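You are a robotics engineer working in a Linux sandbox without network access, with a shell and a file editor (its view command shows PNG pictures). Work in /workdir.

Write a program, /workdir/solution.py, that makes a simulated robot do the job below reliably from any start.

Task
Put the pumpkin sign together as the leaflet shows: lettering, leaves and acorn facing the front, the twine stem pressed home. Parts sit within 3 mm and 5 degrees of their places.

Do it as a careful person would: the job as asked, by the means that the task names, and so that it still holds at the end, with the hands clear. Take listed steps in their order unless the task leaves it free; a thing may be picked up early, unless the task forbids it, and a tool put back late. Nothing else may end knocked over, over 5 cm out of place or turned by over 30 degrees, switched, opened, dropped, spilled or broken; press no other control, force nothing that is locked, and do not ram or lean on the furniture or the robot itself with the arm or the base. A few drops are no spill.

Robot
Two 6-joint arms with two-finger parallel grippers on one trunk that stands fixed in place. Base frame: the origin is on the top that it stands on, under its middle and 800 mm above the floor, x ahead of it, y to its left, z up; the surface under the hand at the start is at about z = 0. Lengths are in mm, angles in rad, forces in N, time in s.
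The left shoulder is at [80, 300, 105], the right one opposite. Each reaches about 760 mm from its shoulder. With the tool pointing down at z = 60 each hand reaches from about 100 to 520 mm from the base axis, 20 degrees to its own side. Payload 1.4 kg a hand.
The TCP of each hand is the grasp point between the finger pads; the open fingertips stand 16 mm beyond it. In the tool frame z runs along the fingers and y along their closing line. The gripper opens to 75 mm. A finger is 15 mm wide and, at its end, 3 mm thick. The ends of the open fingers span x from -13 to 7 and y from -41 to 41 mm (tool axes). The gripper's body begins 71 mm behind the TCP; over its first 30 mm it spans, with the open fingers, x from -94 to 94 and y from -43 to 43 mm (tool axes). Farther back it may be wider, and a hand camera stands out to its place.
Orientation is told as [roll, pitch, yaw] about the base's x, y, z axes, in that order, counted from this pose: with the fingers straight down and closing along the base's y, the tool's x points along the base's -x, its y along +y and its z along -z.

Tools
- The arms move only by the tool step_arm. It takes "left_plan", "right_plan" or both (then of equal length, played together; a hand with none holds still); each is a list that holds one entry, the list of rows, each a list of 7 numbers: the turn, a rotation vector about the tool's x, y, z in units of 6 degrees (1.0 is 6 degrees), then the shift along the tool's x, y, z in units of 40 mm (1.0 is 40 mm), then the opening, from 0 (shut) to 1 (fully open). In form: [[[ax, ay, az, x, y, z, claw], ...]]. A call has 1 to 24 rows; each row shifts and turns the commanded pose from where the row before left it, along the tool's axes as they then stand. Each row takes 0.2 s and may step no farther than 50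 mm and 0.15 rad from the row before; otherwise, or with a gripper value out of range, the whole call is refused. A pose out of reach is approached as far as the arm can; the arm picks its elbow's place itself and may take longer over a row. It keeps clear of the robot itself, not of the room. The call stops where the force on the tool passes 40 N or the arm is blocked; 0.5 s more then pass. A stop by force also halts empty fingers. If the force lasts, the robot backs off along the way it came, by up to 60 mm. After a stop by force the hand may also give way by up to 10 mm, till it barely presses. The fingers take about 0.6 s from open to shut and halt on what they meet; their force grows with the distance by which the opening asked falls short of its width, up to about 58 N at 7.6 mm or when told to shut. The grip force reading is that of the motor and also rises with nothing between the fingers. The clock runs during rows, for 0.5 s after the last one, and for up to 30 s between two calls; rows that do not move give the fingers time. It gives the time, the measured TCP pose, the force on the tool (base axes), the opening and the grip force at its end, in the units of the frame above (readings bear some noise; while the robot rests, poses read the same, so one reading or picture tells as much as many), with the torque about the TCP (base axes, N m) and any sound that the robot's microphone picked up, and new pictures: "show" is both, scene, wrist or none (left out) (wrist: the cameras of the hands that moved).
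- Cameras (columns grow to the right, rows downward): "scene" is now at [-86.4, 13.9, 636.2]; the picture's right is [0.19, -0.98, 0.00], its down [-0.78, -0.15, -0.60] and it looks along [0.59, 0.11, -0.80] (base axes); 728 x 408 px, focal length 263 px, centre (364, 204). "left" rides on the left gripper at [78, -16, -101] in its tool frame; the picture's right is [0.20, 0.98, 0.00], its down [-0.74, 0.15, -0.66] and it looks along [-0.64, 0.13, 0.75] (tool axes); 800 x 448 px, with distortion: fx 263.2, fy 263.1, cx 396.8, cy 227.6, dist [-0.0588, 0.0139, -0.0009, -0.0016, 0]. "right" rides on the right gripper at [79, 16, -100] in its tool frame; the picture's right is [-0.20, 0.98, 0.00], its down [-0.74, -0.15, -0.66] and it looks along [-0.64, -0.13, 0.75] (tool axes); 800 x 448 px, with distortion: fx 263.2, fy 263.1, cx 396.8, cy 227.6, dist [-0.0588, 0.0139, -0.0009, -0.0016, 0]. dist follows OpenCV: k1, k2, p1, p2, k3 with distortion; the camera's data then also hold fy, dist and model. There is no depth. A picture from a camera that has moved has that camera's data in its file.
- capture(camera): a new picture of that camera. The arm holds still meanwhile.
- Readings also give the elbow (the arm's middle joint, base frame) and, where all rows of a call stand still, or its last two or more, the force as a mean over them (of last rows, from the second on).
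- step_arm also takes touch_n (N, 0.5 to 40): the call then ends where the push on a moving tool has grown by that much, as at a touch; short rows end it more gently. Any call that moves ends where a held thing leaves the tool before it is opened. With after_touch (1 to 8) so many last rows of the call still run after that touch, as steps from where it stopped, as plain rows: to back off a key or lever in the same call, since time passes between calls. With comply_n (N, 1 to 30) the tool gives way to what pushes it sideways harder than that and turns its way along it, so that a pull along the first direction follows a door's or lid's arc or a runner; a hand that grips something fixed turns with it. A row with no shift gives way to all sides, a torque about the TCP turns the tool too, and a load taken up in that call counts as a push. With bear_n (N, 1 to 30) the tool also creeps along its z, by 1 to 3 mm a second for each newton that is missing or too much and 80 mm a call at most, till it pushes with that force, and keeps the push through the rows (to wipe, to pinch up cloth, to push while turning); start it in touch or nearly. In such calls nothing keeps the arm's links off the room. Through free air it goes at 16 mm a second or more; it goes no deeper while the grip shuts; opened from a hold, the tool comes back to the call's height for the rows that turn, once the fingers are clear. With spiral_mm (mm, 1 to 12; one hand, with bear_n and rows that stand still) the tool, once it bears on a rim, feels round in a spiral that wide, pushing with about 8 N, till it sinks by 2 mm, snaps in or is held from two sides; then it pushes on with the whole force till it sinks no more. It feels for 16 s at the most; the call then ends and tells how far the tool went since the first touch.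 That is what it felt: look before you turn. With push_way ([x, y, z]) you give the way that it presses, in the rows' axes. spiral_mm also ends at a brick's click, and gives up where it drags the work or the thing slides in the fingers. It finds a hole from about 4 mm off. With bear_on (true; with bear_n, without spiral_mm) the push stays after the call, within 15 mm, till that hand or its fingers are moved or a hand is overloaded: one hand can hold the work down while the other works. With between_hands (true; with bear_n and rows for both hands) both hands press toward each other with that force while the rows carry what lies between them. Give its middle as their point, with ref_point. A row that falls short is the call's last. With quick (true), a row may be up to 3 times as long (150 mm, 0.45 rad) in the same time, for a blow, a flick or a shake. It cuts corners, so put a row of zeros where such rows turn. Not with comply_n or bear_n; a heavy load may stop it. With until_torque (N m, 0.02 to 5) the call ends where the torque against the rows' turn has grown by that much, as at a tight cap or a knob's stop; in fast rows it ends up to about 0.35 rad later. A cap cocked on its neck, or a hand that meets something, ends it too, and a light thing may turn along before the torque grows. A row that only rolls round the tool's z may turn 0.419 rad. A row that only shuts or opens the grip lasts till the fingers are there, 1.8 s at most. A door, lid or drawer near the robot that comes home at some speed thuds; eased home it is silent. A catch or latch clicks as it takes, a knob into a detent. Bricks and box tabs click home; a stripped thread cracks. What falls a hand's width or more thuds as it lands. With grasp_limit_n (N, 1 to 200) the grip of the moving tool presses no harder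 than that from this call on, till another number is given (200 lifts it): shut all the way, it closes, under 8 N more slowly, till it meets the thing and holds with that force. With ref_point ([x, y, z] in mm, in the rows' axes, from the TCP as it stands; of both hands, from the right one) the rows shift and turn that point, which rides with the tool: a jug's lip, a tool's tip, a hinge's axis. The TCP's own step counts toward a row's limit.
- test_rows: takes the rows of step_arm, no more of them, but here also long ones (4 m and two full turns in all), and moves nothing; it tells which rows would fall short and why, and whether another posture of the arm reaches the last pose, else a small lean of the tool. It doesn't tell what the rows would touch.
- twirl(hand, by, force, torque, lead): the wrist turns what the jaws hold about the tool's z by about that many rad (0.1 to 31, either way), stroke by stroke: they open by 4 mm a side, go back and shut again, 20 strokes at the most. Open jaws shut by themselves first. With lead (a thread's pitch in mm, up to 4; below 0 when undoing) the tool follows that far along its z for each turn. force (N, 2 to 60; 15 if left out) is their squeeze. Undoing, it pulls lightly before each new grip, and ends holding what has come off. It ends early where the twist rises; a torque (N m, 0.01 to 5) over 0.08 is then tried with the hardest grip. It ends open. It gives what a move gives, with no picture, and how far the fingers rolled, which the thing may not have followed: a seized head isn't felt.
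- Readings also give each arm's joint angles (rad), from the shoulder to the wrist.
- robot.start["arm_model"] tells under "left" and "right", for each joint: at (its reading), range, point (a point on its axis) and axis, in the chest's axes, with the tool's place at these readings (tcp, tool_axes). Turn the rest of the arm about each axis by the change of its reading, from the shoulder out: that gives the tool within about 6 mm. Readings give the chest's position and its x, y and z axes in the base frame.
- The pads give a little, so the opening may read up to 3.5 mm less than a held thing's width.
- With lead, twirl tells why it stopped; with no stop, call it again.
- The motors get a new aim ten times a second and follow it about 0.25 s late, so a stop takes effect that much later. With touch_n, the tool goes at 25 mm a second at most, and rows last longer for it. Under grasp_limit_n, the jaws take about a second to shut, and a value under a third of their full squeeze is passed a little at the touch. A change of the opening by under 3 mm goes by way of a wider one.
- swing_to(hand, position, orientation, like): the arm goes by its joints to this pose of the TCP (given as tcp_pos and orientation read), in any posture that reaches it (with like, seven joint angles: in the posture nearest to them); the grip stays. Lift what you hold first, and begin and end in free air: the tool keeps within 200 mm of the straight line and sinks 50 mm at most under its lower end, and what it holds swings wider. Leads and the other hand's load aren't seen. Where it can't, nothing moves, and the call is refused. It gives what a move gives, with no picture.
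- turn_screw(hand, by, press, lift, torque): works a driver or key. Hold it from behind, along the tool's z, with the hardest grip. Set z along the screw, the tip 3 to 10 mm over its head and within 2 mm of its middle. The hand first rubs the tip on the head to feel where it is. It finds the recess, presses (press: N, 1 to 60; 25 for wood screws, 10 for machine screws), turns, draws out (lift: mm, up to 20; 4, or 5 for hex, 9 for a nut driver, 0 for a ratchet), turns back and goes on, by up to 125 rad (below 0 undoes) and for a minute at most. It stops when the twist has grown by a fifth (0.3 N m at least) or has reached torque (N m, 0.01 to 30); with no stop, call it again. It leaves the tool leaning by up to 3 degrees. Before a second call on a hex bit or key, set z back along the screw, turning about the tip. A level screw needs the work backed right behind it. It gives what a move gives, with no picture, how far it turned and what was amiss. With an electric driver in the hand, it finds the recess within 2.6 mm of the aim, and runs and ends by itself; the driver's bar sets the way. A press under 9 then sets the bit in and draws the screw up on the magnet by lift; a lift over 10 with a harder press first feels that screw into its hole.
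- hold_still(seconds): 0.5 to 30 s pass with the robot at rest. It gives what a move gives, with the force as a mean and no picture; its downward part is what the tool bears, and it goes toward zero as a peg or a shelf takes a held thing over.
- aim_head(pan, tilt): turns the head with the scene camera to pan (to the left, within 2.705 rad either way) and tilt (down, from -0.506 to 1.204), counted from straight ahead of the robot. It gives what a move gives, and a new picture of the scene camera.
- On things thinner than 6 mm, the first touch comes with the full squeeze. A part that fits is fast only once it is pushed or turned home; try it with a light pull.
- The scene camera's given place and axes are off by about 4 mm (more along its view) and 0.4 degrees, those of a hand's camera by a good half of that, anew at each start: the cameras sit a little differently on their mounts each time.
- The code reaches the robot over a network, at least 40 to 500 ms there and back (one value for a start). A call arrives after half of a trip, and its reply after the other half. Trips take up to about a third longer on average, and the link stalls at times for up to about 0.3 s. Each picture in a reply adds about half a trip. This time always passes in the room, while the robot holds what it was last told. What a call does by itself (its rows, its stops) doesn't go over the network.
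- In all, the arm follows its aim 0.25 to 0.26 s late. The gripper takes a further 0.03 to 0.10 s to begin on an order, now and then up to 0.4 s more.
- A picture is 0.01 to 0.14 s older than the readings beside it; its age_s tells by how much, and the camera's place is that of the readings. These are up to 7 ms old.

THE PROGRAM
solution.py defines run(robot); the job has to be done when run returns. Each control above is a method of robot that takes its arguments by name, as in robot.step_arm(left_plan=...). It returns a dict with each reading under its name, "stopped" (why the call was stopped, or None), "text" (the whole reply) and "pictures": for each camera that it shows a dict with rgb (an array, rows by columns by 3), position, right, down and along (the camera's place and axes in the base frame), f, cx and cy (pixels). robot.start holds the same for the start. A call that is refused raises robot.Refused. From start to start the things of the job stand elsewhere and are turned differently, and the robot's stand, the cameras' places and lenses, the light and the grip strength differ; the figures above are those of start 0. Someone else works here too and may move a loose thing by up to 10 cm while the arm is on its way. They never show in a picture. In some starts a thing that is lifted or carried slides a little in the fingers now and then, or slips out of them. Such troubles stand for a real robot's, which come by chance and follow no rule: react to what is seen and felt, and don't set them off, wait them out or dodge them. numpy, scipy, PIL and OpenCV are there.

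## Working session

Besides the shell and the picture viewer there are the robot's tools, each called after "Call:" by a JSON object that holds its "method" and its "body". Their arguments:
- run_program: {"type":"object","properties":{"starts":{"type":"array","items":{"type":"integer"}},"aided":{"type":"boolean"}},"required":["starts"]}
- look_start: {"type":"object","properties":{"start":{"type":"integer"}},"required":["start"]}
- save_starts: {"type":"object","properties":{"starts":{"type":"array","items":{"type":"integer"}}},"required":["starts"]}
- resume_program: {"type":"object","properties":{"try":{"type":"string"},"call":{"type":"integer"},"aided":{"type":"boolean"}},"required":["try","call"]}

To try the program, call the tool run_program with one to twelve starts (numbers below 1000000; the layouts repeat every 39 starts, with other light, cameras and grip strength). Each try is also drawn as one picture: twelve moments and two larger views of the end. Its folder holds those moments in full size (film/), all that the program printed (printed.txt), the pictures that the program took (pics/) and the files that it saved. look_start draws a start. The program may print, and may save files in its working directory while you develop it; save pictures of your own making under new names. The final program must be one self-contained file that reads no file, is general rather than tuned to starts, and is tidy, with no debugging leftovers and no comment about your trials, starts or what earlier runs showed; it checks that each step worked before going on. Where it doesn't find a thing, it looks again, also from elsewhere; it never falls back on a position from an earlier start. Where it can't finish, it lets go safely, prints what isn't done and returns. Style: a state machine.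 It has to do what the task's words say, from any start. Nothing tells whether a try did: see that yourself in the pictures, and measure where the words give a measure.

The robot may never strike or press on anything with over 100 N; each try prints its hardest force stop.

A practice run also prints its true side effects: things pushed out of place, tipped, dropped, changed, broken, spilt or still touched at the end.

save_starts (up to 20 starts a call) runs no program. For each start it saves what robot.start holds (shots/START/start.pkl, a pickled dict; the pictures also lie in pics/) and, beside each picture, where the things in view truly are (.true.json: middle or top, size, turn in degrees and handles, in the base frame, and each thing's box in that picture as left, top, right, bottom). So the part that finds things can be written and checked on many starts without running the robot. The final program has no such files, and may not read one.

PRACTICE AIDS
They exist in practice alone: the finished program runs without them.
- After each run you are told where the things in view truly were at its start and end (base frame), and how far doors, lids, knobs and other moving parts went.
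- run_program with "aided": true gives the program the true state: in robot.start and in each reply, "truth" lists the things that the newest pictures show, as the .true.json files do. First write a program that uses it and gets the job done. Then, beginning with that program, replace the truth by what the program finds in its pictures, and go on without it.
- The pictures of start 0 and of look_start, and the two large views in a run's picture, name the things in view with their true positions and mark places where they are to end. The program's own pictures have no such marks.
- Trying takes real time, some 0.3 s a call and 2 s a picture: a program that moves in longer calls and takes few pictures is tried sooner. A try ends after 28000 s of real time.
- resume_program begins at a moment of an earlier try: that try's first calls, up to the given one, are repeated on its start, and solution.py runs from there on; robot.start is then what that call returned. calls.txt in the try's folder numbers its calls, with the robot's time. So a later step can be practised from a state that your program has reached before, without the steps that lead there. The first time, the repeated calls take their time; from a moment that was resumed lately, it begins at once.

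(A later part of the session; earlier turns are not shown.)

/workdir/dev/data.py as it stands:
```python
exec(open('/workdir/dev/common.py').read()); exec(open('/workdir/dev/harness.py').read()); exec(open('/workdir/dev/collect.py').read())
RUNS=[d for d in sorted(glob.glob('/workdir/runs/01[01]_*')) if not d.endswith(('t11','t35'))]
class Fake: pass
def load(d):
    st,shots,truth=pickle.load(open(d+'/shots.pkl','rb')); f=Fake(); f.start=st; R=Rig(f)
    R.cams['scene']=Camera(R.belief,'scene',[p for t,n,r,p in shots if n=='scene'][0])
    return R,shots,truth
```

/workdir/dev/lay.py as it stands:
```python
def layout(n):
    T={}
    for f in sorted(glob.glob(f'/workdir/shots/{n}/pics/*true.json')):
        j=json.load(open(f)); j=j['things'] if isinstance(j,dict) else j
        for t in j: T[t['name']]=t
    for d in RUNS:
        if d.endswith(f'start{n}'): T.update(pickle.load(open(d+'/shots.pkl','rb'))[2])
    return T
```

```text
truly, parts that move: middle bench drawer slides from 0 (shut) to 360 (open) mm: 0 at the start, 0 to 0 on the way, 0 at the end; lantern door turns from 0 (shut) to 120 (open) degrees: 0 at the start, 0 to 0 on the way, 0 at the end
the left arm was stopped: stopped in row 19 (left hand): the held thing left the tool; the commanded pose is now the measured one
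The sign is put together.
real 1586 cpu 202 {'aim_head': 2, 'step_arm': 712, 'hold_still': 136, 'capture': 281, 'swing_to': 4}

start 144: the program ran to its end; ended at 936 s after 486 calls; force stops 0; side effects: none; picture: runs/025_start144/film.png
truly, at the start (base frame, mm): slotted sign foot middle [295.0, 223.0, 16.0], turned 159.0 degrees; pumpkin-shaped sign board middle [302.0, 438.0, 87.0], turned -78.0 degrees; acorn spray middle [211.0, 6.0, 16.0], turned -18.0 degrees; leaf spray middle [279.0, -12.0, 51.0], turned -88.0 degrees; twine stem middle [430.0, 79.0, 39.0], turned 74.0 degrees; fabric maple leaf middle [447.0, -337.0, 0.0], its own corners [[452.0, -381.0, 0.0], [479.0, -307.0, 0.0], [438.0, -288.0, 0.0], [408.0, -368.0, 0.0]], 100% lying open; fabric maple leaf middle [332.0, -301.0, 0.0], its own corners [[334.0, -345.0, 0.0], [366.0, -272.0, 0.0], [326.0, -251.0, 0.0], [292.0, -330.0, 0.0]], 100% lying open; fabric maple leaf middle [402.0, -202.0, 0.0], its own corners [[419.0, -242.0, 0.0], [423.0, -164.0, 0.0], [379.0, -158.0, 0.0], [374.0, -243.0, 0.0]], 100% lying open; sign leaflet middle [562.0, 254.0, 133.0], turned -90.0 degrees; fabric maple leaf middle [517.0, -235.0, 0.0], its own corners [[538.0, -274.0, 0.0], [535.0, -195.0, 0.0], [490.0, -194.0, 0.0], [493.0, -279.0, 0.0]], 100% lying open; fabric maple leaf middle [265.0, -213.0, 0.0], its own corners [[306.0, -199.0, 0.0], [228.0, -189.0, 0.0], [219.0, -233.0, 0.0], [304.0, -244.0, 0.0]], 100% lying open; sign rest middle [302.0, 438.0, 14.0], turned -78.0 degrees; fabric maple leaf middle [259.0, -408.0, 0.0], its own corners [[302.0, -409.0, 0.0], [233.0, -372.0, 0.0], [209.0, -410.0, 0.0], [285.0, -450.0, 0.0]], 100% lying open; fabric maple leaf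 middle [565.0, -369.0, 0.0], its own corners [[532.0, -340.0, 0.0], [562.0, -413.0, 0.0], [605.0, -398.0, 0.0], [572.0, -319.0, 0.0]], 100% lying open; large pine cone middle [625.0, -184.0, 31.0], turned 0.0 degrees; large pine cone middle [655.0, -350.0, 35.0], turned 140.0 degrees
truly, at the end (base frame, mm): slotted sign foot middle [170.0, -1.0, 16.0], turned 90.0 degrees; pumpkin-shaped sign board middle [170.0, -1.0, 92.0], turned -90.0 degrees; acorn spray middle [163.0, 55.0, 198.0], turned -91.0 degrees; leaf spray middle [170.0, -57.0, 198.0], turned -91.0 degrees; twine stem middle [170.0, -1.0, 178.0], turned 36.0 degrees; sign rest middle [302.0, 438.0, 14.0], turned -78.0 degrees; fabric maple leaf middle [259.0, -408.0, 0.0], its own corners [[302.0, -409.0, 0.0], [233.0, -372.0, 0.0], [209.0, -410.0, 0.0], [285.0, -450.0, 0.0]], 100% lying open; fabric maple leaf middle [332.0, -301.0, 0.0], its own corners [[334.0, -345.0, 0.0], [366.0, -272.0, 0.0], [326.0, -251.0, 0.0], [292.0, -330.0, 0.0]], 100% lying open; fabric maple leaf middle [265.0, -213.0, 0.0], its own corners [[306.0, -199.0, 0.0], [228.0, -189.0, 0.0], [219.0, -233.0, 0.0], [304.0, -244.0, 0.0]], 100% lying open; fabric maple leaf middle [447.0, -337.0, 0.0], its own corners [[452.0, -381.0, 0.0], [479.0, -307.0, 0.0], [438.0, -288.0, 0.0], [408.0, -368.0, 0.0]], 100% lying open
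truly, parts that move: middle bench drawer slides from 0 (shut) to 360 (open) mm: 0 at the start, 0 to 0 on the way, 0 at the end; lantern door turns from 0 (shut) to 120 (open) degrees: 0 at the start, 0 to 0 on the way, 0 at the end; right bench drawer slides from 0 (shut) to 360 (open) mm: 0 at the start, 0 to 0 on the way, 0 at the end
the left arm was stopped: out of reach
The sign is put together.
real 1485 cpu 173 {'aim_head': 3, 'step_arm': 648, 'hold_still': 128, 'capture': 290, 'swing_to': 2}

start 145: the program ran to its end; ended at 836 s after 510 calls; force stops 0; side effects: none; picture: runs/025_start145/film.png
truly, at the start (base frame, mm): slotted sign foot middle [288.0, -224.0, 16.0], turned 157.0 degrees; pumpkin-shaped sign board middle [258.0, 50.0, 87.0], turned -58.0 degrees; acorn spray middle [304.0, -542.0, 16.0], turned 7.0 degrees; leaf spray middle [238.0, -403.0, 51.0], turned -87.0 degrees; twine stem middle [346.0, -344.0, 39.0], turned 3.0 degrees; mini pumpkin middle [427.0, 280.0, 36.0], turned -47.0 degrees; wooden crate middle [460.0, 360.0, 55.0], turned 0.0 degrees; tall foam gourd middle [480.0, 367.0, 75.0], turned 134.0 degrees; mini pumpkin middle [490.0, 295.0, 36.0], turned 141.0 degrees; mini pumpkin middle [280.0, 295.0, 36.0], turned -5.0 degrees; fabric maple leaf middle [215.0, -613.0, 0.0], its own corners [[256.0, -599.0, 0.0], [178.0, -589.0, 0.0], [169.0, -633.0, 0.0], [254.0, -644.0, 0.0]], 100% lying open; tall foam gourd middle [270.0, 367.0, 75.0], turned -76.0 degrees; tall foam gourd middle [440.0, 442.0, 76.0], turned 39.0 degrees; wooden crate middle [250.0, 360.0, 55.0], turned 0.0 degrees; mini pumpkin middle [217.0, 280.0, 36.0], turned 118.0 degrees; sign trimmings board middle [298.0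, -401.0, 13.0], turned -87.0 degrees
truly, at the end (base frame, mm): slotted sign foot middle [133.0, -47.0, 16.0], turned -90.0 degrees; pumpkin-shaped sign board middle [133.0, -47.0, 92.0], turned -90.0 degrees; acorn spray middle [126.0, 9.0, 198.0], turned -91.0 degrees; leaf spray middle [133.0, -103.0, 198.0], turned -90.0 degrees; twine stem middle [133.0, -47.0, 178.0], turned 155.0 degrees; tall foam gourd middle [270.0, 367.0, 75.0], turned -76.0 degrees; wooden crate middle [250.0, 360.0, 55.0], turned 0.0 degrees; sign trimmings board middle [298.0, -401.0, 13.0], turned -87.0 degrees; mini pumpkin middle [280.0, 295.0, 36.0], turned -5.0 degrees; mini pumpkin middle [217.0, 280.0, 36.0], turned 118.0 degrees; tall foam gourd middle [440.0, 442.0, 76.0], turned 39.0 degrees; tall foam gourd middle [480.0, 367.0, 75.0], turned 134.0 degrees; wooden crate middle [460.0, 360.0, 55.0], turned 0.0 degrees; fabric maple leaf middle [215.0, -613.0, 0.0], its own corners [[256.0, -599.0, 0.0], [178.0, -589.0, 0.0], [169.0, -633.0, 0.0], [254.0, -644.0, 0.0]], 100% lying open; fabric maple leaf middle [352.0, -602.0, 0.0], its own corners [[369.0, -642.0, 0.0], [373.0, -564.0, 0.0], [329.0, -558.0, 0.0], [324.0, -643.0, 0.0]], 100% lying open; mini pumpkin middle [490.0, 295.0, 36.0], turned 141.0 degrees
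truly, parts that move: lantern door turns from 0 (shut) to 120 (open) degrees: 0 at the start, 0 to 0 on the way, 0 at the end
The sign is put together.
real 1370 cpu 155 {'aim_head': 2, 'step_arm': 594, 'hold_still': 116, 'capture': 264}

start 146: the program ran to its end; ended at 836 s after 504 calls; force stops 0; side effects: none; picture: runs/025_start146/film.png
truly, at the start (base frame, mm): slotted sign foot middle [233.0, 141.0, 16.0], turned 147.0 degrees; pumpkin-shaped sign board middle [324.0, 376.0, 87.0], turned -71.0 degrees; acorn spray middle [429.0, -195.0, 11.0], turned 39.0 degrees; leaf spray middle [263.0, -121.0, 51.0], turned -60.0 degrees; twine stem middle [359.0, 78.0, 11.0], turned -121.0 degrees; fabric maple leaf middle [402.0, -302.0, 0.0], its own corners [[419.0, -342.0, 0.0], [423.0, -264.0, 0.0], [379.0, -258.0, 0.0], [374.0, -343.0, 0.0]], 100% lying open; sign rest middle [324.0, 376.0, 14.0], turned -71.0 degrees; fabric maple leaf middle [517.0, -335.0, 0.0], its own corners [[538.0, -374.0, 0.0], [535.0, -295.0, 0.0], [490.0, -294.0, 0.0], [493.0, -379.0, 0.0]], 100% lying open; fabric maple leaf middle [332.0, -401.0, 0.0], its own corners [[334.0, -445.0, 0.0], [366.0, -372.0, 0.0], [326.0, -351.0, 0.0], [292.0, -430.0, 0.0]], 100% lying open; fabric maple leaf middle [265.0, -313.0, 0.0], its own corners [[306.0, -299.0, 0.0], [228.0, -289.0, 0.0], [219.0, -333.0, 0.0], [304.0, -344.0, 0.0]], 100% lying open; fabric maple leaf middle [447.0, -437.0, 0.0], its own corners [[452.0, -481.0, 0.0], [479.0, -407.0, 0.0], [438.0, -388.0, 0.0], [408.0, -468.0, 0.0]], 100% lying open; sign trimmings board middle [315.0, -92.0, 13.0], turned -60.0 degrees; large pine cone middle [625.0, -284.0, 31.0], turned 0.0 degrees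; fabric maple leaf middle [565.0, -469.0, 0.0], its own corners [[532.0, -440.0, 0.0], [562.0, -513.0, 0.0], [605.0, -498.0, 0.0], [572.0, -419.0, 0.0]], 100% lying open; sign leaflet middle [582.0, 91.0, 133.0], turned -89.0 degrees; fabric maple leaf middle [259.0, -508.0, 0.0], its own corners [[302.0, -509.0, 0.0], [233.0, -472.0, 0.0], [209.0, -510.0, 0.0], [285.0, -550.0, 0.0]], 100% lying open
truly, at the end (base frame, mm): slotted sign foot middle [129.0, 10.0, 16.0], turned 90.0 degrees; pumpkin-shaped sign board middle [129.0, 9.0, 92.0], turned -90.0 degrees; acorn spray middle [121.0, 64.0, 198.0], turned -89.0 degrees; leaf spray middle [130.0, -47.0, 198.0], turned -90.0 degrees; twine stem middle [129.0, 9.0, 178.0], turned -164.0 degrees; sign rest middle [324.0, 376.0, 14.0], turned -71.0 degrees; fabric maple leaf middle [259.0, -508.0, 0.0], its own corners [[302.0, -509.0, 0.0], [233.0, -472.0, 0.0], [209.0, -510.0, 0.0], [285.0, -550.0, 0.0]], 100% lying open; fabric maple leaf middle [265.0, -313.0, 0.0], its own corners [[306.0, -299.0, 0.0], [228.0, -289.0, 0.0], [219.0, -333.0, 0.0], [304.0, -344.0, 0.0]], 100% lying open; fabric maple leaf middle [332.0, -401.0, 0.0], its own corners [[334.0, -445.0, 0.0], [366.0, -372.0, 0.0], [326.0, -351.0, 0.0], [292.0, -430.0, 0.0]], 100% lying open; mini pumpkin middle [330.0, 595.0, 36.0], turned -5.0 degrees; tall foam gourd middle [320.0, 667.0, 75.0], turned -76.0 degrees; fabric maple leaf middle [402.0, -302.0, 0.0], its own corners [[419.0, -342.0, 0.0], [423.0, -264.0, 0.0], [379.0, -258.0, 0.0], [374.0, -343.0, 0.0]], 100% lying open; wooden crate middle [300.0, 660.0, 55.0], turned 0.0 degrees; fabric maple leaf middle [447.0, -437.0, 0.0], its own corners [[452.0, -481.0, 0.0], [479.0, -407.0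, 0.0], [438.0, -388.0, 0.0], [408.0, -468.0, 0.0]], 100% lying open
truly, parts that move: lantern door turns from 0 (shut) to 120 (open) degrees: 0 at the start, 0 to 0 on the way, 0 at the end; middle bench drawer slides from 0 (shut) to 360 (open) mm: 0 at the start, 0 to 0 on the way, 0 at the end
the foot has moved
The sign is put together.
real 1406 cpu 196 {'aim_head': 2, 'step_arm': 569, 'hold_still': 117, 'capture': 265, 'swing_to': 3}

start 147: the program ran to its end; ended at 946 s after 554 calls; force stops 0; side effects: none; picture: runs/025_start147/film.png
truly, at the start (base frame, mm): slotted sign foot middle [279.0, 99.0, 16.0], turned -154.0 degrees; pumpkin-shaped sign board middle [339.0, 352.0, 87.0], turned -78.0 degrees; acorn spray middle [166.0, -20.0, 13.0], turned 84.0 degrees; leaf spray middle [256.0, -118.0, 51.0], turned -77.0 degrees; twine stem middle [434.0, 31.0, 11.0], turned 95.0 degrees; fabric maple leaf middle [402.0, -302.0, 0.0], its own corners [[419.0, -342.0, 0.0], [423.0, -264.0, 0.0], [379.0, -258.0, 0.0], [374.0, -343.0, 0.0]], 100% lying open; sign rest middle [339.0, 353.0, 14.0], turned -78.0 degrees; fabric maple leaf middle [517.0, -335.0, 0.0], its own corners [[538.0, -374.0, 0.0], [535.0, -295.0, 0.0], [490.0, -294.0, 0.0], [493.0, -379.0, 0.0]], 100% lying open; fabric maple leaf middle [332.0, -401.0, 0.0], its own corners [[334.0, -445.0, 0.0], [366.0, -372.0, 0.0], [326.0, -351.0, 0.0], [292.0, -430.0, 0.0]], 100% lying open; fabric maple leaf middle [265.0, -313.0, 0.0], its own corners [[306.0, -299.0, 0.0], [228.0, -289.0, 0.0], [219.0, -333.0, 0.0], [304.0, -344.0, 0.0]], 100% lying open; fabric maple leaf middle [447.0, -437.0, 0.0], its own corners [[452.0, -481.0, 0.0], [479.0, -407.0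, 0.0], [438.0, -388.0, 0.0], [408.0, -468.0, 0.0]], 100% lying open; sign trimmings board middle [315.0, -105.0, 13.0], turned -77.0 degrees; large pine cone middle [625.0, -284.0, 31.0], turned 0.0 degrees; fabric maple leaf middle [565.0, -469.0, 0.0], its own corners [[532.0, -440.0, 0.0], [562.0, -513.0, 0.0], [605.0, -498.0, 0.0], [572.0, -419.0, 0.0]], 100% lying open; sign leaflet middle [574.0, 85.0, 133.0], turned -95.0 degrees; fabric maple leaf middle [259.0, -508.0, 0.0], its own corners [[302.0, -509.0, 0.0], [233.0, -472.0, 0.0], [209.0, -510.0, 0.0], [285.0, -550.0, 0.0]], 100% lying open
truly, at the end (base frame, mm): slotted sign foot middle [133.0, -1.0, 16.0], turned -90.0 degrees; pumpkin-shaped sign board middle [133.0, -1.0, 92.0], turned -90.0 degrees; acorn spray middle [125.0, 55.0, 198.0], turned -90.0 degrees; leaf spray middle [133.0, -56.0, 198.0], turned -90.0 degrees; twine stem middle [133.0, 0.0, 178.0], turned 13.0 degrees; sign rest middle [339.0, 353.0, 14.0], turned -78.0 degrees; fabric maple leaf middle [259.0, -508.0, 0.0], its own corners [[302.0, -509.0, 0.0], [233.0, -472.0, 0.0], [209.0, -510.0, 0.0], [285.0, -550.0, 0.0]], 100% lying open; fabric maple leaf middle [332.0, -401.0, 0.0], its own corners [[334.0, -445.0, 0.0], [366.0, -372.0, 0.0], [326.0, -351.0, 0.0], [292.0, -430.0, 0.0]], 100% lying open; fabric maple leaf middle [265.0, -313.0, 0.0], its own corners [[306.0, -299.0, 0.0], [228.0, -289.0, 0.0], [219.0, -333.0, 0.0], [304.0, -344.0, 0.0]], 100% lying open; mini pumpkin middle [330.0, 595.0, 36.0], turned -5.0 degrees; tall foam gourd middle [320.0, 667.0, 75.0], turned -76.0 degrees; wooden crate middle [300.0, 660.0, 55.0], turned 0.0 degrees; fabric maple leaf middle [402.0, -302.0, 0.0], its own corners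 [[419.0, -342.0, 0.0], [423.0, -264.0, 0.0], [379.0, -258.0, 0.0], [374.0, -343.0, 0.0]], 100% lying open; fabric maple leaf middle [447.0, -437.0, 0.0], its own corners [[452.0, -481.0, 0.0], [479.0, -407.0, 0.0], [438.0, -388.0, 0.0], [408.0, -468.0, 0.0]], 100% lying open
truly, parts that move: lantern door turns from 0 (shut) to 120 (open) degrees: 0 at the start, 0 to 0 on the way, 0 at the end; right bench drawer slides from 0 (shut) to 360 (open) mm: 0 at the start, 0 to 0 on the way, 0 at the end; middle bench drawer slides from 0 (shut) to 360 (open) mm: 0 at the start, 0 to 0 on the way, 0 at the end
The sign is put together.
real 1534 cpu 201 {'aim_head': 2, 'step_arm': 664, 'hold_still': 126, 'capture': 271}

start 148: the program ran to its end; ended at 972 s after 513 calls; force stops 0; side effects: none; picture: runs/025_start148/film.png
truly, at the start (base frame, mm): slotted sign foot middle [371.0, 39.0, 16.0], turned -29.0 degrees; pumpkin-shaped sign board middle [366.0, 266.0, 87.0], turned -87.0 degrees; acorn spray middle [216.0, -173.0, 16.0], turned 27.0 degrees; leaf spray middle [296.0, -162.0, 51.0], turned -98.0 degrees; twine stem middle [413.0, -122.0, 39.0], turned -8.0 degrees; sign rest middle [366.0, 267.0, 14.0], turned -87.0 degrees; fabric maple leaf middle [402.0, -402.0, 0.0], its own corners [[419.0, -442.0, 0.0], [423.0, -364.0, 0.0], [379.0, -358.0, 0.0], [374.0, -443.0, 0.0]], 100% lying open; sign trimmings board middle [356.0, -170.0, 13.0], turned -98.0 degrees; fabric maple leaf middle [265.0, -413.0, 0.0], its own corners [[306.0, -399.0, 0.0], [228.0, -389.0, 0.0], [219.0, -433.0, 0.0], [304.0, -444.0, 0.0]], 100% lying open; fabric maple leaf middle [517.0, -435.0, 0.0], its own corners [[538.0, -474.0, 0.0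], [535.0, -395.0, 0.0], [490.0, -394.0, 0.0], [493.0, -479.0, 0.0]], 100% lying open; fabric maple leaf middle [332.0, -501.0, 0.0], its own corners [[334.0, -545.0, 0.0], [366.0, -472.0, 0.0], [326.0, -451.0, 0.0], [292.0, -530.0, 0.0]], 100% lying open; large pine cone middle [625.0, -384.0, 31.0], turned 0.0 degrees; fabric maple leaf middle [447.0, -537.0, 0.0], its own corners [[452.0, -581.0, 0.0], [479.0, -507.0, 0.0], [438.0, -488.0, 0.0], [408.0, -568.0, 0.0]], 100% lying open; tall foam gourd middle [320.0, 567.0, 75.0], turned -76.0 degrees; wooden crate middle [300.0, 560.0, 55.0], turned 0.0 degrees; wooden crate middle [510.0, 560.0, 55.0], turned 0.0 degrees
truly, at the end (base frame, mm): slotted sign foot middle [203.0, 0.0, 16.0], turned -90.0 degrees; pumpkin-shaped sign board middle [202.0, 0.0, 92.0], turned -90.0 degrees; acorn spray middle [195.0, 55.0, 198.0], turned -90.0 degrees; leaf spray middle [203.0, -56.0, 198.0], turned -90.0 degrees; twine stem middle [202.0, 0.0, 178.0], turned 57.0 degrees; mini pumpkin middle [267.0, 480.0, 36.0], turned 118.0 degrees; tall foam gourd middle [320.0, 567.0, 75.0], turned -76.0 degrees; mini pumpkin middle [330.0, 495.0, 36.0], turned -5.0 degrees; wooden crate middle [300.0, 560.0, 55.0], turned 0.0 degrees; fabric maple leaf middle [265.0, -413.0, 0.0], its own corners [[306.0, -399.0, 0.0], [228.0, -389.0, 0.0], [219.0, -433.0, 0.0], [304.0, -444.0, 0.0]], 100% lying open; fabric maple leaf middle [332.0, -501.0, 0.0], its own corners [[334.0, -545.0, 0.0], [366.0, -472.0, 0.0], [326.0, -451.0, 0.0], [292.0, -530.0, 0.0]], 100% lying open; fabric maple leaf middle [402.0, -402.0, 0.0], its own corners [[419.0, -442.0, 0.0], [423.0, -364.0, 0.0], [379.0, -358.0, 0.0], [374.0, -443.0, 0.0]], 100%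 lying open; sign rest middle [366.0, 267.0, 14.0], turned -87.0 degrees; fabric maple leaf middle [259.0, -608.0, 0.0], its own corners [[302.0, -609.0, 0.0], [233.0, -572.0, 0.0], [209.0, -610.0, 0.0], [285.0, -650.0, 0.0]], 100% lying open; fabric maple leaf middle [447.0, -537.0, 0.0], its own corners [[452.0, -581.0, 0.0], [479.0, -507.0, 0.0], [438.0, -488.0, 0.0], [408.0, -568.0, 0.0]], 100% lying open; sign trimmings board middle [356.0, -170.0, 13.0], turned -98.0 degrees
truly, parts that move: lantern door turns from 0 (shut) to 120 (open) degrees: 0 at the start, 0 to 0 on the way, 0 at the end; middle bench drawer slides from 0 (shut) to 360 (open) mm: 0 at the start, 0 to 0 on the way, 0 at the end
the right arm finds no free way
The sign is put together.
real 1499 cpu 208 {'aim_head': 3, 'step_arm': 636, 'hold_still': 124, 'capture': 281, 'swing_to': 4}

start 149: the program ran to its end; ended at 920 s after 521 calls; force stops 0; side effects: none; picture: runs/025_start149/film.png
truly, at the start (base frame, mm): slotted sign foot middle [210.0, 12.0, 16.0], turned 94.0 degrees; pumpkin-shaped sign board middle [338.0, 204.0, 87.0], turned -86.0 degrees; acorn spray middle [547.0, -382.0, 16.0], turned 43.0 degrees; leaf spray middle [258.0, -270.0, 51.0], turned -63.0 degrees; twine stem middle [412.0, -139.0, 10.0], turned -67.0 degrees; sign trimmings board middle [311.0, -243.0, 13.0], turned -63.0 degrees; sign rest middle [338.0, 204.0, 14.0], turned -86.0 degrees; mini pumpkin middle [330.0, 445.0, 36.0], turned -5.0 degrees; fabric maple leaf middle [402.0, -452.0, 0.0], its own corners [[419.0, -492.0, 0.0], [423.0, -414.0, 0.0], [379.0, -408.0, 0.0], [374.0, -493.0, 0.0]], 100% lying open; mini pumpkin middle [267.0, 430.0, 36.0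], turned 118.0 degrees; mini pumpkin middle [540.0, 445.0, 36.0], turned 141.0 degrees; tall foam gourd middle [320.0, 517.0, 75.0], turned -76.0 degrees; wooden crate middle [300.0, 510.0, 55.0], turned 0.0 degrees; fabric maple leaf middle [265.0, -463.0, 0.0], its own corners [[306.0, -449.0, 0.0], [228.0, -439.0, 0.0], [219.0, -483.0, 0.0], [304.0, -494.0, 0.0]], 100% lying open; wooden crate middle [510.0, 510.0, 55.0], turned 0.0 degrees; fabric maple leaf middle [517.0, -485.0, 0.0], its own corners [[538.0, -524.0, 0.0], [535.0, -445.0, 0.0], [490.0, -444.0, 0.0], [493.0, -529.0, 0.0]], 100% lying open
truly, at the end (base frame, mm): slotted sign foot middle [218.0, -2.0, 16.0], turned 90.0 degrees; pumpkin-shaped sign board middle [219.0, -2.0, 92.0], turned -90.0 degrees; acorn spray middle [211.0, 54.0, 198.0], turned -90.0 degrees; leaf spray middle [218.0, -58.0, 198.0], turned -90.0 degrees; twine stem middle [219.0, -2.0, 178.0], turned -42.0 degrees; tall foam gourd middle [320.0, 517.0, 75.0], turned -76.0 degrees; mini pumpkin middle [267.0, 430.0, 36.0], turned 118.0 degrees; wooden crate middle [300.0, 510.0, 55.0], turned 0.0 degrees; mini pumpkin middle [330.0, 445.0, 36.0], turned -5.0 degrees; fabric maple leaf middle [265.0, -463.0, 0.0], its own corners [[306.0, -449.0, 0.0], [228.0, -439.0, 0.0], [219.0, -483.0, 0.0], [304.0, -494.0, 0.0]], 100% lying open; sign trimmings board middle [311.0, -243.0, 13.0], turned -63.0 degrees; fabric maple leaf middle [332.0, -551.0, 0.0], its own corners [[334.0, -595.0, 0.0], [366.0, -522.0, 0.0], [326.0, -501.0, 0.0], [292.0, -580.0, 0.0]], 100% lying open; fabric maple leaf middle [402.0, -452.0, 0.0], its own corners [[419.0, -492.0, 0.0], [423.0, -414.0, 0.0], [379.0, -408.0, 0.0], [374.0, -493.0,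 0.0]], 100% lying open; sign rest middle [338.0, 204.0, 14.0], turned -86.0 degrees; tall foam gourd middle [490.0, 592.0, 76.0], turned 39.0 degrees; wooden crate middle [510.0, 510.0, 55.0], turned 0.0 degrees
truly, parts that move: lantern door turns from 0 (shut) to 120 (open) degrees: 0 at the start, 0 to 0 on the way, 0 at the end; middle bench drawer slides from 0 (shut) to 360 (open) mm: 0 at the start, 0 to 0 on the way, 0 at the end
The sign is put together.
real 1414 cpu 157 {'aim_head': 2, 'step_arm': 604, 'hold_still': 129, 'capture': 287}

start 150: the program ran to its end; ended at 1827 s after 698 calls; force stops 0; side effects: none; picture: runs/025_start150/film.png
truly, at the start (base frame, mm): slotted sign foot middle [167.0, -101.0, 16.0], turned -27.0 degrees; pumpkin-shaped sign board middle [285.0, 128.0, 87.0], turned -83.0 degrees; acorn spray middle [409.0, -394.0, 31.0], turned -149.0 degrees; leaf spray middle [243.0, -341.0, 51.0], turned -79.0 degrees; twine stem middle [341.0, -266.0, 39.0], turned 11.0 degrees; mini pumpkin middle [427.0, 380.0, 36.0], turned -47.0 degrees; sign trimmings board middle [302.0, -330.0, 13.0], turned -79.0 degrees; mini pumpkin middle [490.0, 395.0, 36.0], turned 141.0 degrees; mini pumpkin middle [280.0, 395.0, 36.0], turned -5.0 degrees; wooden crate middle [460.0, 460.0, 55.0], turned 0.0 degrees; tall foam gourd middle [480.0, 467.0, 75.0], turned 134.0 degrees; tall foam gourd middle [270.0, 467.0, 75.0], turned -76.0 degrees; sign rest middle [285.0, 128.0, 14.0], turned -83.0 degrees; short battery candle middle [610.0, 330.0, 50.0], turned 0.0 degrees; wooden crate middle [250.0, 460.0, 55.0], turned 0.0 degrees; fabric maple leaf middle [352.0, -502.0, 0.0], its own corners [[369.0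, -542.0, 0.0], [373.0, -464.0, 0.0], [329.0, -458.0, 0.0], [324.0, -543.0, 0.0]], 100% lying open
truly, at the end (base frame, mm): slotted sign foot middle [161.0, -1.0, 16.0], turned -90.0 degrees; pumpkin-shaped sign board middle [160.0, -1.0, 92.0], turned -90.0 degrees; acorn spray middle [153.0, 54.0, 198.0], turned -89.0 degrees; leaf spray middle [161.0, -57.0, 198.0], turned -89.0 degrees; twine stem middle [160.0, -1.0, 178.0], turned 109.0 degrees; tall foam gourd middle [270.0, 467.0, 75.0], turned -76.0 degrees; wooden crate middle [250.0, 460.0, 55.0], turned 0.0 degrees; mini pumpkin middle [217.0, 380.0, 36.0], turned 118.0 degrees; mini pumpkin middle [280.0, 395.0, 36.0], turned -5.0 degrees; sign trimmings board middle [302.0, -330.0, 13.0], turned -79.0 degrees; fabric maple leaf middle [215.0, -513.0, 0.0], its own corners [[256.0, -499.0, 0.0], [178.0, -489.0, 0.0], [169.0, -533.0, 0.0], [254.0, -544.0, 0.0]], 100% lying open; mini pumpkin middle [427.0, 380.0, 36.0], turned -47.0 degrees; tall foam gourd middle [440.0, 542.0, 76.0], turned 38.0 degrees; tall foam gourd middle [480.0, 467.0, 75.0], turned 134.0 degrees; fabric maple leaf middle [352.0, -502.0, 0.0], its own corners [[369.0, -542.0, 0.0], [373.0, -464.0, 0.0], [329.0, -458.0, 0.0], [324.0, -543.0, 0.0]], 100% lying open; wooden crate middle [460.0, 460.0, 55.0], turned 0.0 degrees
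truly, parts that move: lantern door turns from 0 (shut) to 120 (open) degrees: 0 at the start, 0 to 0 on the way, 0 at the end
not to be seen: acorn spray
not to be seen: acorn spray
not to be seen: acorn spray
not to be seen: acorn spray
The sign is put together.
real 2866 cpu 855 {'aim_head': 3, 'step_arm': 1098, 'hold_still': 161, 'capture': 302, 'swing_to': 19}

start 151: the program ran to its end; ended at 515 s after 321 calls; force stops 0; side effects: none; picture: runs/025_start151/film.png
truly, at the start (base frame, mm): slotted sign foot middle [230.0, -92.0, 16.0], turned 135.0 degrees; pumpkin-shaped sign board middle [339.0, 152.0, 87.0], turned -112.0 degrees; acorn spray middle [533.0, -378.0, 16.0], turned 170.0 degrees; leaf spray middle [264.0, -298.0, 51.0], turned -88.0 degrees; twine stem middle [429.0, -153.0, 11.0], turned -2.0 degrees; sign trimmings board middle [324.0, -296.0, 13.0], turned -88.0 degrees; mini pumpkin middle [330.0, 395.0, 36.0], turned -5.0 degrees; mini pumpkin middle [267.0, 380.0, 36.0], turned 118.0 degrees; sign rest middle [339.0, 152.0, 14.0], turned -112.0 degrees; mini pumpkin middle [540.0, 395.0, 36.0], turned 141.0 degrees; tall foam gourd middle [320.0, 467.0, 75.0], turned -76.0 degrees; wooden crate middle [300.0, 460.0, 55.0], turned 0.0 degrees; wooden crate middle [510.0, 460.0, 55.0], turned 0.0 degrees; tall foam gourd middle [530.0, 467.0, 75.0], turned 134.0 degrees; fabric maple leaf middle [402.0, -502.0, 0.0], its own corners [[419.0, -542.0, 0.0], [423.0, -464.0, 0.0], [379.0, -458.0, 0.0], [374.0, -543.0, 0.0]], 100% lying open; sign leaflet middle [559.0, -96.0, 133.0], turned -92.0 degrees
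truly, at the end (base frame, mm): slotted sign foot middle [171.0, 2.0, 16.0], turned -90.0 degrees; pumpkin-shaped sign board middle [171.0, 2.0, 92.0], turned -90.0 degrees; acorn spray middle [533.0, -378.0, 16.0], turned 170.0 degrees; leaf spray middle [264.0, -298.0, 51.0], turned -88.0 degrees; twine stem middle [171.0, 3.0, 178.0], turned -40.0 degrees; tall foam gourd middle [320.0, 467.0, 75.0], turned -76.0 degrees; wooden crate middle [300.0, 460.0, 55.0], turned 0.0 degrees; mini pumpkin middle [267.0, 380.0, 36.0], turned 118.0 degrees; mini pumpkin middle [330.0, 395.0, 36.0], turned -5.0 degrees; fabric maple leaf middle [265.0, -513.0, 0.0], its own corners [[306.0, -499.0, 0.0], [228.0, -489.0, 0.0], [219.0, -533.0, 0.0], [304.0, -544.0, 0.0]], 100% lying open; sign trimmings board middle [324.0, -296.0, 13.0], turned -88.0 degrees; fabric maple leaf middle [402.0, -502.0, 0.0], its own corners [[419.0, -542.0, 0.0], [423.0, -464.0, 0.0], [379.0, -458.0, 0.0], [374.0, -543.0, 0.0]], 100% lying open; fabric maple leaf middle [332.0, -601.0, 0.0], its own corners [[334.0, -645.0, 0.0], [366.0, -572.0, 0.0], [326.0, -551.0, 0.0], [292.0, -630.0, 0.0]], 100% lying open; tall foam gourd middle [490.0, 542.0, 76.0], turned 39.0 degrees; wooden crate middle [510.0, 460.0, 55.0], turned 0.0 degrees; tall foam gourd middle [530.0, 467.0, 75.0], turned 134.0 degrees
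truly, parts that move: lantern door turns from 0 (shut) to 120 (open) degrees: 0 at the start, 0 to 0 on the way, 0 at the end
there is no way to pick up the acorn spray
there is no way to pick up the acorn spray
there is no way to pick up the acorn spray
there is no way to pick up the acorn spray
there is no way to pick up the acorn spray
there is no way to pick up the acorn spray
there is no way to pick up the acorn spray
there is no way to pick up the acorn spray
there is no way to pick up the acorn spray
there is no way to pick up the acorn spray
Not in place: acorn spray, leaf spray
real 901 cpu 91 {'aim_head': 2, 'step_arm': 404, 'hold_still': 80, 'capture': 160, 'swing_to': 12}

start 152: the program ran to its end; ended at 800 s after 446 calls; force stops 0; side effects: none; picture: runs/025_start152/film.png
truly, at the start (base frame, mm): slotted sign foot middle [320.0, 50.0, 16.0], turned 150.0 degrees; pumpkin-shaped sign board middle [378.0, 274.0, 87.0], turned -90.0 degrees; acorn spray middle [400.0, -352.0, 16.0], turned 8.0 degrees; leaf spray middle [258.0, -151.0, 51.0], turned -101.0 degrees; twine stem middle [436.0, -112.0, 32.0], turned -94.0 degrees; sign rest middle [378.0, 274.0, 14.0], turned -90.0 degrees; fabric maple leaf middle [402.0, -403.0, 0.0], its own corners [[419.0, -444.0, 0.0], [424.0, -365.0, 0.0], [379.0, -359.0, 0.0], [374.0, -445.0, 0.0]], 100% lying open; sign trimmings board middle [317.0, -162.0, 13.0], turned -101.0 degrees; fabric maple leaf middle [265.0, -413.0, 0.0], its own corners [[306.0, -399.0, 0.0], [228.0, -389.0, 0.0], [219.0, -433.0, 0.0], [304.0, -444.0, 0.0]], 100% lying open; fabric maple leaf middle [517.0, -435.0, 0.0], its own corners [[538.0, -474.0, 0.0], [535.0, -395.0, 0.0], [490.0,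 -394.0, 0.0], [493.0, -479.0, 0.0]], 100% lying open; fabric maple leaf middle [332.0, -501.0, 0.0], its own corners [[334.0, -545.0, 0.0], [366.0, -472.0, 0.0], [326.0, -451.0, 0.0], [292.0, -530.0, 0.0]], 100% lying open; mini pumpkin middle [540.0, 495.0, 36.0], turned 141.0 degrees; large pine cone middle [625.0, -384.0, 31.0], turned 0.0 degrees; fabric maple leaf middle [447.0, -537.0, 0.0], its own corners [[452.0, -581.0, 0.0], [479.0, -507.0, 0.0], [438.0, -488.0, 0.0], [408.0, -568.0, 0.0]], 100% lying open; tall foam gourd middle [320.0, 567.0, 75.0], turned -76.0 degrees; wooden crate middle [300.0, 560.0, 55.0], turned 0.0 degrees
truly, at the end (base frame, mm): slotted sign foot middle [169.0, 0.0, 16.0], turned 90.0 degrees; pumpkin-shaped sign board middle [169.0, 0.0, 92.0], turned -90.0 degrees; acorn spray middle [162.0, 56.0, 198.0], turned -90.0 degrees; leaf spray middle [169.0, -56.0, 198.0], turned -91.0 degrees; twine stem middle [169.0, 0.0, 178.0], turned -4.0 degrees; mini pumpkin middle [267.0, 480.0, 36.0], turned 118.0 degrees; tall foam gourd middle [320.0, 567.0, 75.0], turned -76.0 degrees; mini pumpkin middle [330.0, 495.0, 36.0], turned -5.0 degrees; wooden crate middle [300.0, 560.0, 55.0], turned 0.0 degrees; fabric maple leaf middle [265.0, -413.0, 0.0], its own corners [[306.0, -399.0, 0.0], [228.0, -389.0, 0.0], [219.0, -433.0, 0.0], [304.0, -444.0, 0.0]], 100% lying open; fabric maple leaf middle [332.0, -501.0, 0.0], its own corners [[334.0, -545.0, 0.0], [366.0, -472.0, 0.0], [326.0, -451.0, 0.0], [292.0, -530.0, 0.0]], 100% lying open; fabric maple leaf middle [402.0, -403.0, 0.0], its own corners [[419.0, -444.0, 0.0], [424.0, -365.0, 0.0], [379.0, -359.0, 0.0], [374.0, -445.0, 0.0]], 100% lying open; sign rest middle [378.0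, 274.0, 14.0], turned -90.0 degrees; fabric maple leaf middle [259.0, -608.0, 0.0], its own corners [[302.0, -609.0, 0.0], [233.0, -572.0, 0.0], [209.0, -610.0, 0.0], [285.0, -650.0, 0.0]], 100% lying open; mini pumpkin middle [477.0, 480.0, 36.0], turned -47.0 degrees; fabric maple leaf middle [447.0, -537.0, 0.0], its own corners [[452.0, -581.0, 0.0], [479.0, -507.0, 0.0], [438.0, -488.0, 0.0], [408.0, -568.0, 0.0]], 100% lying open
truly, parts that move: lantern door turns from 0 (shut) to 120 (open) degrees: 0 at the start, 0 to 0 on the way, 0 at the end; middle bench drawer slides from 0 (shut) to 360 (open) mm: 0 at the start, 0 to 0 on the way, 0 at the end
The sign is put together.
real 1257 cpu 138 {'aim_head': 2, 'step_arm': 533, 'hold_still': 108, 'capture': 259}
```

```bash
cd /workdir; for s in 136 151; do echo == $s; grep -n "STATE\|site\|pick\|detour\|discover acorn\|inspect\|TROUBLE" runs/025_start$s/log.txt | cut -c1-190 | head -62; done; cat dev/r3.py
```

```text
== 136
1:   0   0 STATE wake None
4:   9  18 STATE survey None
12:  17  34 inspect stem [341.26   0.1   47.08]
16:  23  61 inspect acorn spray [600.25 608.02  42.41]
17:  24  67 inspect leaf spray [239.3  -54.01  53.21]
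21:  30  82 inspect acorn spray [118.65 -46.42  35.41]
23:  33  87    discover acorn spray 0.8 0.32 1.0 [109.13 -54.56  25.48] [-0.64  0.72  0.29]
25:  36  95 STATE lay_out None
26:  36  95    site 130 0 1.74 0.47
27:  36  95    site 130 -40 1.43 -2.83
28:  36  95    site 130 40 1.43 0.65
29:  36  95    site 240 140 1.32 0.05
30:  36  95    site 130 100 1.28 0.72
31:  36  95    site 280 140 1.19 0.01
32:  36  95    site 200 140 1.19 0.63
33:  36  95    site 320 140 1.07 0.5
34:  36  95    site 160 140 0.76 0.34
35:  36  95 site [130. 100.   0.]
36:  36  95 STATE choose None
37:  36  95 STATE move_aside acorn spray
39:  39 110 detour None
40:  39 110 STATE choose acorn spray
41:  39 110 STATE move_aside acorn spray
43:  42 116 detour None
44:  42 116 STATE choose acorn spray
45:  42 116 STATE move_aside acorn spray
47:  45 122 detour None
48:  45 122 STATE choose acorn spray
49:  45 122 STATE fetch foot
51:  49 135 pick (np.float64(2.8), 'left', 29.5)
61:  64 154 STATE deliver foot
67:  76 170 STATE choose foot
68:  76 170 STATE fetch board
70:  81 180 pick (np.float64(1.429992050530645), 'right', 18)
82: 109 223 STATE deliver board
84: 109 223 STATE insert board
149: 190 307 STATE press board
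165: 206 321 STATE release board
169: 213 330 STATE choose board
171: 213 330 STATE fetch stem
173: 218 346 pick (np.float64(2.88), 'right', 20)
183: 239 372 STATE deliver stem
186: 239 372 STATE insert stem
213: 271 415 STATE press stem
226: 283 426 STATE release stem
230: 290 435 STATE choose stem
233: 290 435 STATE fetch acorn spray
235: 295 450 pick None
236: 295 450 TROUBLE there is no way to pick up the acorn spray
237: 295 450 STATE recover acorn spray
238: 298 459 STATE choose acorn spray
241: 298 459 STATE fetch acorn spray
243: 301 467 pick None
244: 301 467 TROUBLE there is no way to pick up the acorn spray
245: 301 467 STATE recover acorn spray
246: 303 475 STATE choose acorn spray
249: 303 475 STATE fetch acorn spray
251: 307 483 pick None
252: 307 483 TROUBLE there is no way to pick up the acorn spray
253: 307 483 STATE recover acorn spray
254: 310 492 STATE choose acorn spray
257: 310 492 STATE fetch acorn spray
== 151
1:   0   0 STATE wake None
4:   9  16 STATE survey None
12:  17  32 inspect stem [ 429.03 -145.15   10.13]
16:  23  60 inspect acorn spray [642.47 340.88  51.78]
17:  24  65 inspect acorn spray [ 496.67 -369.82   39.77]
19:  27  71    discover acorn spray 0.89 0.53 1.0 [ 526.09 -364.17   25.47] [-0.65  0.7   0.29]
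21:  30  80 inspect leaf spray [ 261.06 -297.51   66.95]
25:  36  94 STATE lay_out None
26:  36  94    site 170 0 2.18 2.18
27:  36  94 site [170.   0.   0.]
28:  36  94 STATE choose None
29:  36  94 STATE fetch foot
31:  39 100 pick (np.float64(3.0), 'right', 29.5)
41:  57 120 STATE deliver foot
47:  72 141 STATE choose foot
48:  72 141 STATE fetch board
50:  77 154 pick (np.float64(2.7495401411614457), 'right', 18)
62: 104 195 STATE deliver board
64: 104 195 STATE insert board
97: 147 241 STATE press board
113: 163 253 STATE release board
117: 170 262 STATE choose board
119: 170 262 STATE fetch stem
121: 176 278 pick (np.float64(2.6800174488277477), 'right', 20)
131: 198 299 STATE deliver stem
134: 198 299 STATE insert stem
160: 231 337 STATE press stem
173: 243 347 STATE release stem
177: 250 355 STATE choose stem
180: 250 355 STATE fetch acorn spray
182: 256 373 pick None
183: 256 373 STATE move_aside acorn spray
185: 259 376 detour None
186: 259 376 STATE choose acorn spray
189: 259 376 STATE fetch acorn spray
191: 262 380 pick None
192: 262 380 STATE move_aside acorn spray
194: 265 385 detour None
195: 265 385 STATE choose acorn spray
198: 265 385 STATE fetch acorn spray
200: 268 389 pick None
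201: 268 389 STATE move_aside acorn spray
203: 271 392 detour None
204: 271 392 STATE choose acorn spray
207: 271 392 STATE fetch acorn spray
209: 274 396 pick None
210: 274 396 TROUBLE there is no way to pick up the acorn spray
211: 274 396 STATE recover acorn spray
212: 276 403 STATE choose acorn spray
215: 276 403 STATE fetch acorn spray
217: 279 409 pick None
218: 279 409 TROUBLE there is no way to pick up the acorn spray
219: 279 409 STATE recover acorn spray
220: 281 416 STATE choose acorn spray
223: 281 416 STATE fetch acorn spray
225: 284 422 pick None
226: 284 422 TROUBLE there is no way to pick up the acorn spray
227: 284 422 STATE recover acorn spray
228: 286 428 STATE choose acorn spray
231: 286 428 STATE fetch acorn spray
233: 289 434 pick None
234: 289 434 TROUBLE there is no way to pick up the acorn spray
exec(open('/workdir/dev/replay.py').read()); exec(open('/workdir/dev/harness.py').read()); exec(open('/workdir/dev/data.py').read()); exec(open('/workdir/dev/lay.py').read())
job=Job(type("F",(),dict(start=pickle.load(open('/workdir/shots/0/start.pkl','rb'))))); R=job.room; TH=R.things
for a in job.arms: a.angles=STOWED*(a.side,1,1,1,1,1)
ST={73:resting((-0.64, 0.71, 0.3), 9),66:resting((0.34, 0.85, 0.41), 11),99:resting((0, -1, -0.16), 9.7)}; ST[63]=ST[66]; ST[37]=ST[73]
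def setup(n):
    T=layout(n); P=truth_poses(T.values())
    if 'rest' not in P: P['rest']=upright(*P['board'][:2,3],0,yaw_of(P['board']))
    if 'tray' not in P: P['tray']=P['leaf spray']@shift(10,60,0); P['tray'][2,3]=0
    P.setdefault('leaflet',upright(P['tray'][0,3]+235-96,(P['rest'][1,3]+P['tray'][1,3])/2+15,3,-1.57)@turned(0,-LEAFLET_LEAN))
    P['board']=P['rest']@shift(z=7); P['leaf spray']=P['tray']@shift(-10,-60,25)
    for k,S in(('acorn spray',None),('twine stem',shift(z=11.6)@turned(0,1.635))):
        t=T[k]
        if t['tilt']<10: continue
        S=ST[t['tilt']] if S is None else S; S=turned(2,math.radians(t['yaw'])-yaw_of(S))@S; sh=TH[NAMES[k]].shape
        P[NAMES[k]]=frame(p=(np.array(t['centre'])-carry(S,sh.middle))*(1,1,0))@S
    for k,t in TH.items(): t.restart(P[k],sigmas(1,.01)); t.known=True
    return P
def dry(n):
    setup(n); t0=time.time(); job.site=None; job.detours.clear(); job.lay_out(); row='%d %d,%d'%(n,*job.site[:2,3]); job.locate=lambda p:None; S=sigmas(1,.01); note=[]
    job.grab=lambda arm,g:note.append(arm.name[0]); job.hands.lift=lambda a:None; job.eyes.look=lambda a:None
    job.hands.twist=lambda arm,T:(job.part.restart(T,S),note.append('tw'))
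    state=job.choose
    for _ in range(60):
        name=state.__name__
        if name=='review': break
        if name=='deliver':
            p=job.part
            if job.stopover is not None: p.restart(job.stopover,S); row+=' | D%s %s(%d %d)'%(p.name[:2],note[-1],*job.stopover[:2,3]); job.stopover=None
            else:
                PL=job.planner(p); m,arm,g=PL.best_pick(p.pose()); row+=' | %s %s%.1f%s'%(p.name[:2],arm.name[0],m,'' if PL.placing(arm,[g]).max()>1 else '>')
                p.restart(job.site,S) if p is job.foot else p.restart(job.seats(p)[0],S,job.host(p))
            state=job.choose; continue
        try: state=state()
        except Trouble as e: row+=' NONE '+str(e); break
        if note[-1:]==['tw']: row+=' | twist'; note.clear()
    print(row,'%.0fs'%(time.time()-t0),flush=True)
if __name__=='__main__':
    for n in map(int,sys.argv[1:]): dry(n)
```

```bash
cd /workdir && for s in 127 150; do echo == $s; grep -n "STATE\|discover acorn\|inspect acorn\|TROUBLE" runs/025_start$s/log.txt | cut -c1-170 | head -50; done
```

```text
== 127
1:   0   0 STATE wake None
4:   9  18 STATE survey None
16:  23  62 inspect acorn spray [ 241.51 -705.19   20.28]
18:  26  70    discover acorn spray 0.29 -0.0 0.5 [ 326.82 -612.16   34.86] [ 0.53  0.69 -0.49]
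20:  29  77    discover acorn spray 0.58 0.15 0.71 [ 392.59 -691.99   21.65] [ 0.27 -0.75 -0.61]
25:  36 103 inspect acorn spray [ 438.18 -658.57   40.56]
27:  39 110    discover acorn spray 0.43 0.09 1.0 [ 452.5  -701.39   33.89] [-0.67  0.62  0.41]
29:  42 118    discover acorn spray 0.38 0.12 1.0 [ 447.91 -708.25   31.99] [-0.61  0.78 -0.12]
33:  54 160 inspect acorn spray [353.09  91.42  24.43]
35:  57 174    discover acorn spray 0.61 0.19 1.0 [351.91  93.55  27.71] [-0.62  0.68  0.39]
37:  60 184    discover acorn spray 0.6 0.04 0.94 [450.52 144.56  39.31] [-0.7  -0.65  0.3 ]
38:  60 184 inspect acorn spray [269.97 100.09  32.98]
40:  63 197    discover acorn spray 0.35 -0.1 0.08 [254.94  66.85   3.13] [-0.02 -0.96 -0.29]
42:  66 214    discover acorn spray 0.56 -0.01 0.06 [257.32  90.55  -0.99] [ 0.03 -0.96 -0.28]
47:  81 283 inspect acorn spray [722.69 729.67  34.75]
48:  82 299 TROUBLE not to be seen: acorn spray
49:  82 299 STATE recover None
50:  82 299 STATE choose None
51:  82 299 STATE survey None
55:  91 312 inspect acorn spray [ 241.47 -710.55   29.57]
57:  95 330    discover acorn spray 0.5 0.14 0.94 [ 400.01 -720.65    5.64] [-0.48 -0.79  0.38]
59:  98 341    discover acorn spray 0.51 0.14 0.51 [ 388.06 -647.93   29.69] [-0.25  0.94 -0.23]
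60:  98 341 inspect acorn spray [ 440.61 -660.33   39.37]
62: 101 351    discover acorn spray 0.47 0.26 0.51 [ 393.92 -684.47   23.7 ] [-0.95 -0.26 -0.19]
64: 104 364    discover acorn spray 0.4 0.14 1.0 [ 457.21 -696.84   34.66] [-0.81  0.58 -0.05]
66: 108 382 inspect acorn spray [356.    89.82  27.15]
68: 112 398    discover acorn spray 0.77 0.22 1.0 [353.04  91.31  25.6 ] [-0.64  0.71  0.3 ]
70: 115 407 STATE lay_out None
73: 115 407 STATE choose None
74: 115 407 STATE fetch foot
86: 134 434 STATE deliver foot
92: 148 453 STATE choose foot
93: 148 453 STATE fetch board
106: 171 489 STATE deliver board
108: 171 489 STATE insert board
137: 209 540 STATE press board
145: 217 547 STATE release board
149: 224 555 STATE choose board
151: 224 555 STATE fetch stem
163: 249 596 STATE deliver stem
166: 249 596 STATE insert stem
193: 282 643 STATE press stem
206: 294 656 STATE release stem
210: 301 665 STATE choose stem
213: 301 665 STATE fetch acorn spray
225: 322 701 STATE deliver acorn spray
229: 322 701 STATE insert acorn spray
262: 365 758 STATE press acorn spray
270: 373 764 STATE release acorn spray
274: 380 774 STATE choose acorn spray
== 150
1:   0   0 STATE wake None
4:   9  17 STATE survey None
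20:  29  80 inspect acorn spray [ 390.25 -616.49   31.87]
22:  32  85    discover acorn spray 0.23 -0.16 0.6 [ 423.32 -538.7    38.47] [-0.86 -0.09  0.5 ]
24:  35  95    discover acorn spray 0.12 -0.19 0.65 [ 367.78 -655.95   28.63] [ 0.92  0.34 -0.2 ]
25:  35  95 inspect acorn spray [ 235.12 -140.23   37.55]
27:  39 107    discover acorn spray 0.49 0.07 0.07 [ 214.68 -116.61   18.42] [-0.25 -0.9   0.35]
30:  45 128 inspect acorn spray [ 419.57 -405.27   32.5 ]
35:  58 178 inspect acorn spray [686.41 435.17  11.47]
39:  71 240 inspect acorn spray [684.85 383.15   9.18]
41:  75 259 TROUBLE not to be seen: acorn spray
42:  75 259 STATE recover None
43:  77 267 STATE choose None
44:  77 267 STATE survey None
48:  86 281 inspect acorn spray [ 234.59 -143.95   38.05]
50:  89 303    discover acorn spray 0.3 -0.08 0.05 [ 241.21 -117.04    3.  ] [-0.02 -0.97 -0.26]
52:  92 313    discover acorn spray 0.34 -0.05 0.17 [ 208.74 -123.06   25.9 ] [-0.16 -0.99  0.04]
53:  92 313 inspect acorn spray [127.63 -95.07  74.01]
55:  95 325    discover acorn spray 0.7 0.11 0.52 [ 238.81 -130.42   35.73] [-0.52  0.7   0.49]
57:  98 337    discover acorn spray 0.66 0.21 0.27 [225.94 -87.17  27.13] [-0.55  0.59  0.6 ]
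59: 102 355 inspect acorn spray [ 125.86 -141.86   57.79]
61: 106 374    discover acorn spray 0.31 -0.1 0.2 [ 214.44 -145.2    25.38] [-0.42  0.85  0.32]
63: 109 390    discover acorn spray 0.69 0.17 0.43 [214.33 -82.82  28.93] [-0.59  0.72  0.37]
65: 112 408 inspect acorn spray [ 419.85 -398.03   42.53]
67: 115 421    discover acorn spray 0.49 0.04 0.98 [ 420.97 -399.95   38.25] [0.58 0.22 0.78]
72: 128 475 inspect acorn spray [ 91.02 -61.01  32.14]
74: 132 503    discover acorn spray 0.48 0.14 0.64 [151.15 -61.79  42.47] [ 0.87  0.39 -0.3 ]
76: 135 513    discover acorn spray 0.65 0.31 0.38 [182.97 -92.06  25.59] [ 0.54 -0.77  0.34]
79: 144 550 inspect acorn spray [ 446.23 -306.57   41.84]
82: 152 586 inspect acorn spray [ 187.74 -145.24   65.45]
84: 155 593    discover acorn spray 0.38 -0.1 0.1 [ 235.27 -124.13    2.9 ] [-0.15 -0.96 -0.25]
86: 158 604    discover acorn spray 0.34 0.0 0.15 [124.2  -49.01  14.85] [ 0.49 -0.87  0.12]
87: 158 604 TROUBLE not to be seen: acorn spray
88: 158 604 STATE recover None
89: 160 622 STATE choose None
90: 160 622 STATE survey None
94: 169 638 inspect acorn spray [ 388.01 -622.46   34.14]
96: 172 665    discover acorn spray 0.38 -0.17 0.86 [ 445.31 -551.49   36.24] [-0.45  0.86  0.24]
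98: 175 678    discover acorn spray 0.3 -0.17 1.0 [ 399.41 -655.21   26.72] [-0.77  0.59  0.24]
101: 181 708 inspect acorn spray [ 419.53 -398.35   43.36]
103: 184 723    discover acorn spray 0.67 0.13 1.0 [ 418.18 -399.27   44.89] [ 0.6  -0.02  0.8 ]
106: 190 742 inspect acorn spray [672.92 601.98  24.  ]
107: 192 766 inspect acorn spray [690.71 437.47  37.31]
112: 206 828 TROUBLE not to be seen: acorn spray
113: 206 828 STATE recover None
114: 208 837 STATE choose None
115: 208 837 STATE survey None
119: 217 852 inspect acorn spray [ 233.93 -144.24   38.19]
121: 220 877    discover acorn spray 0.23 -0.14 0.19 [ 223.69 -124.71   22.65] [-0.16 -0.89  0.42]
123: 223 890    discover acorn spray 0.3 -0.01 0.79 [ 228.13 -160.4    41.74] [ 0.   -0.02  1.  ]
```

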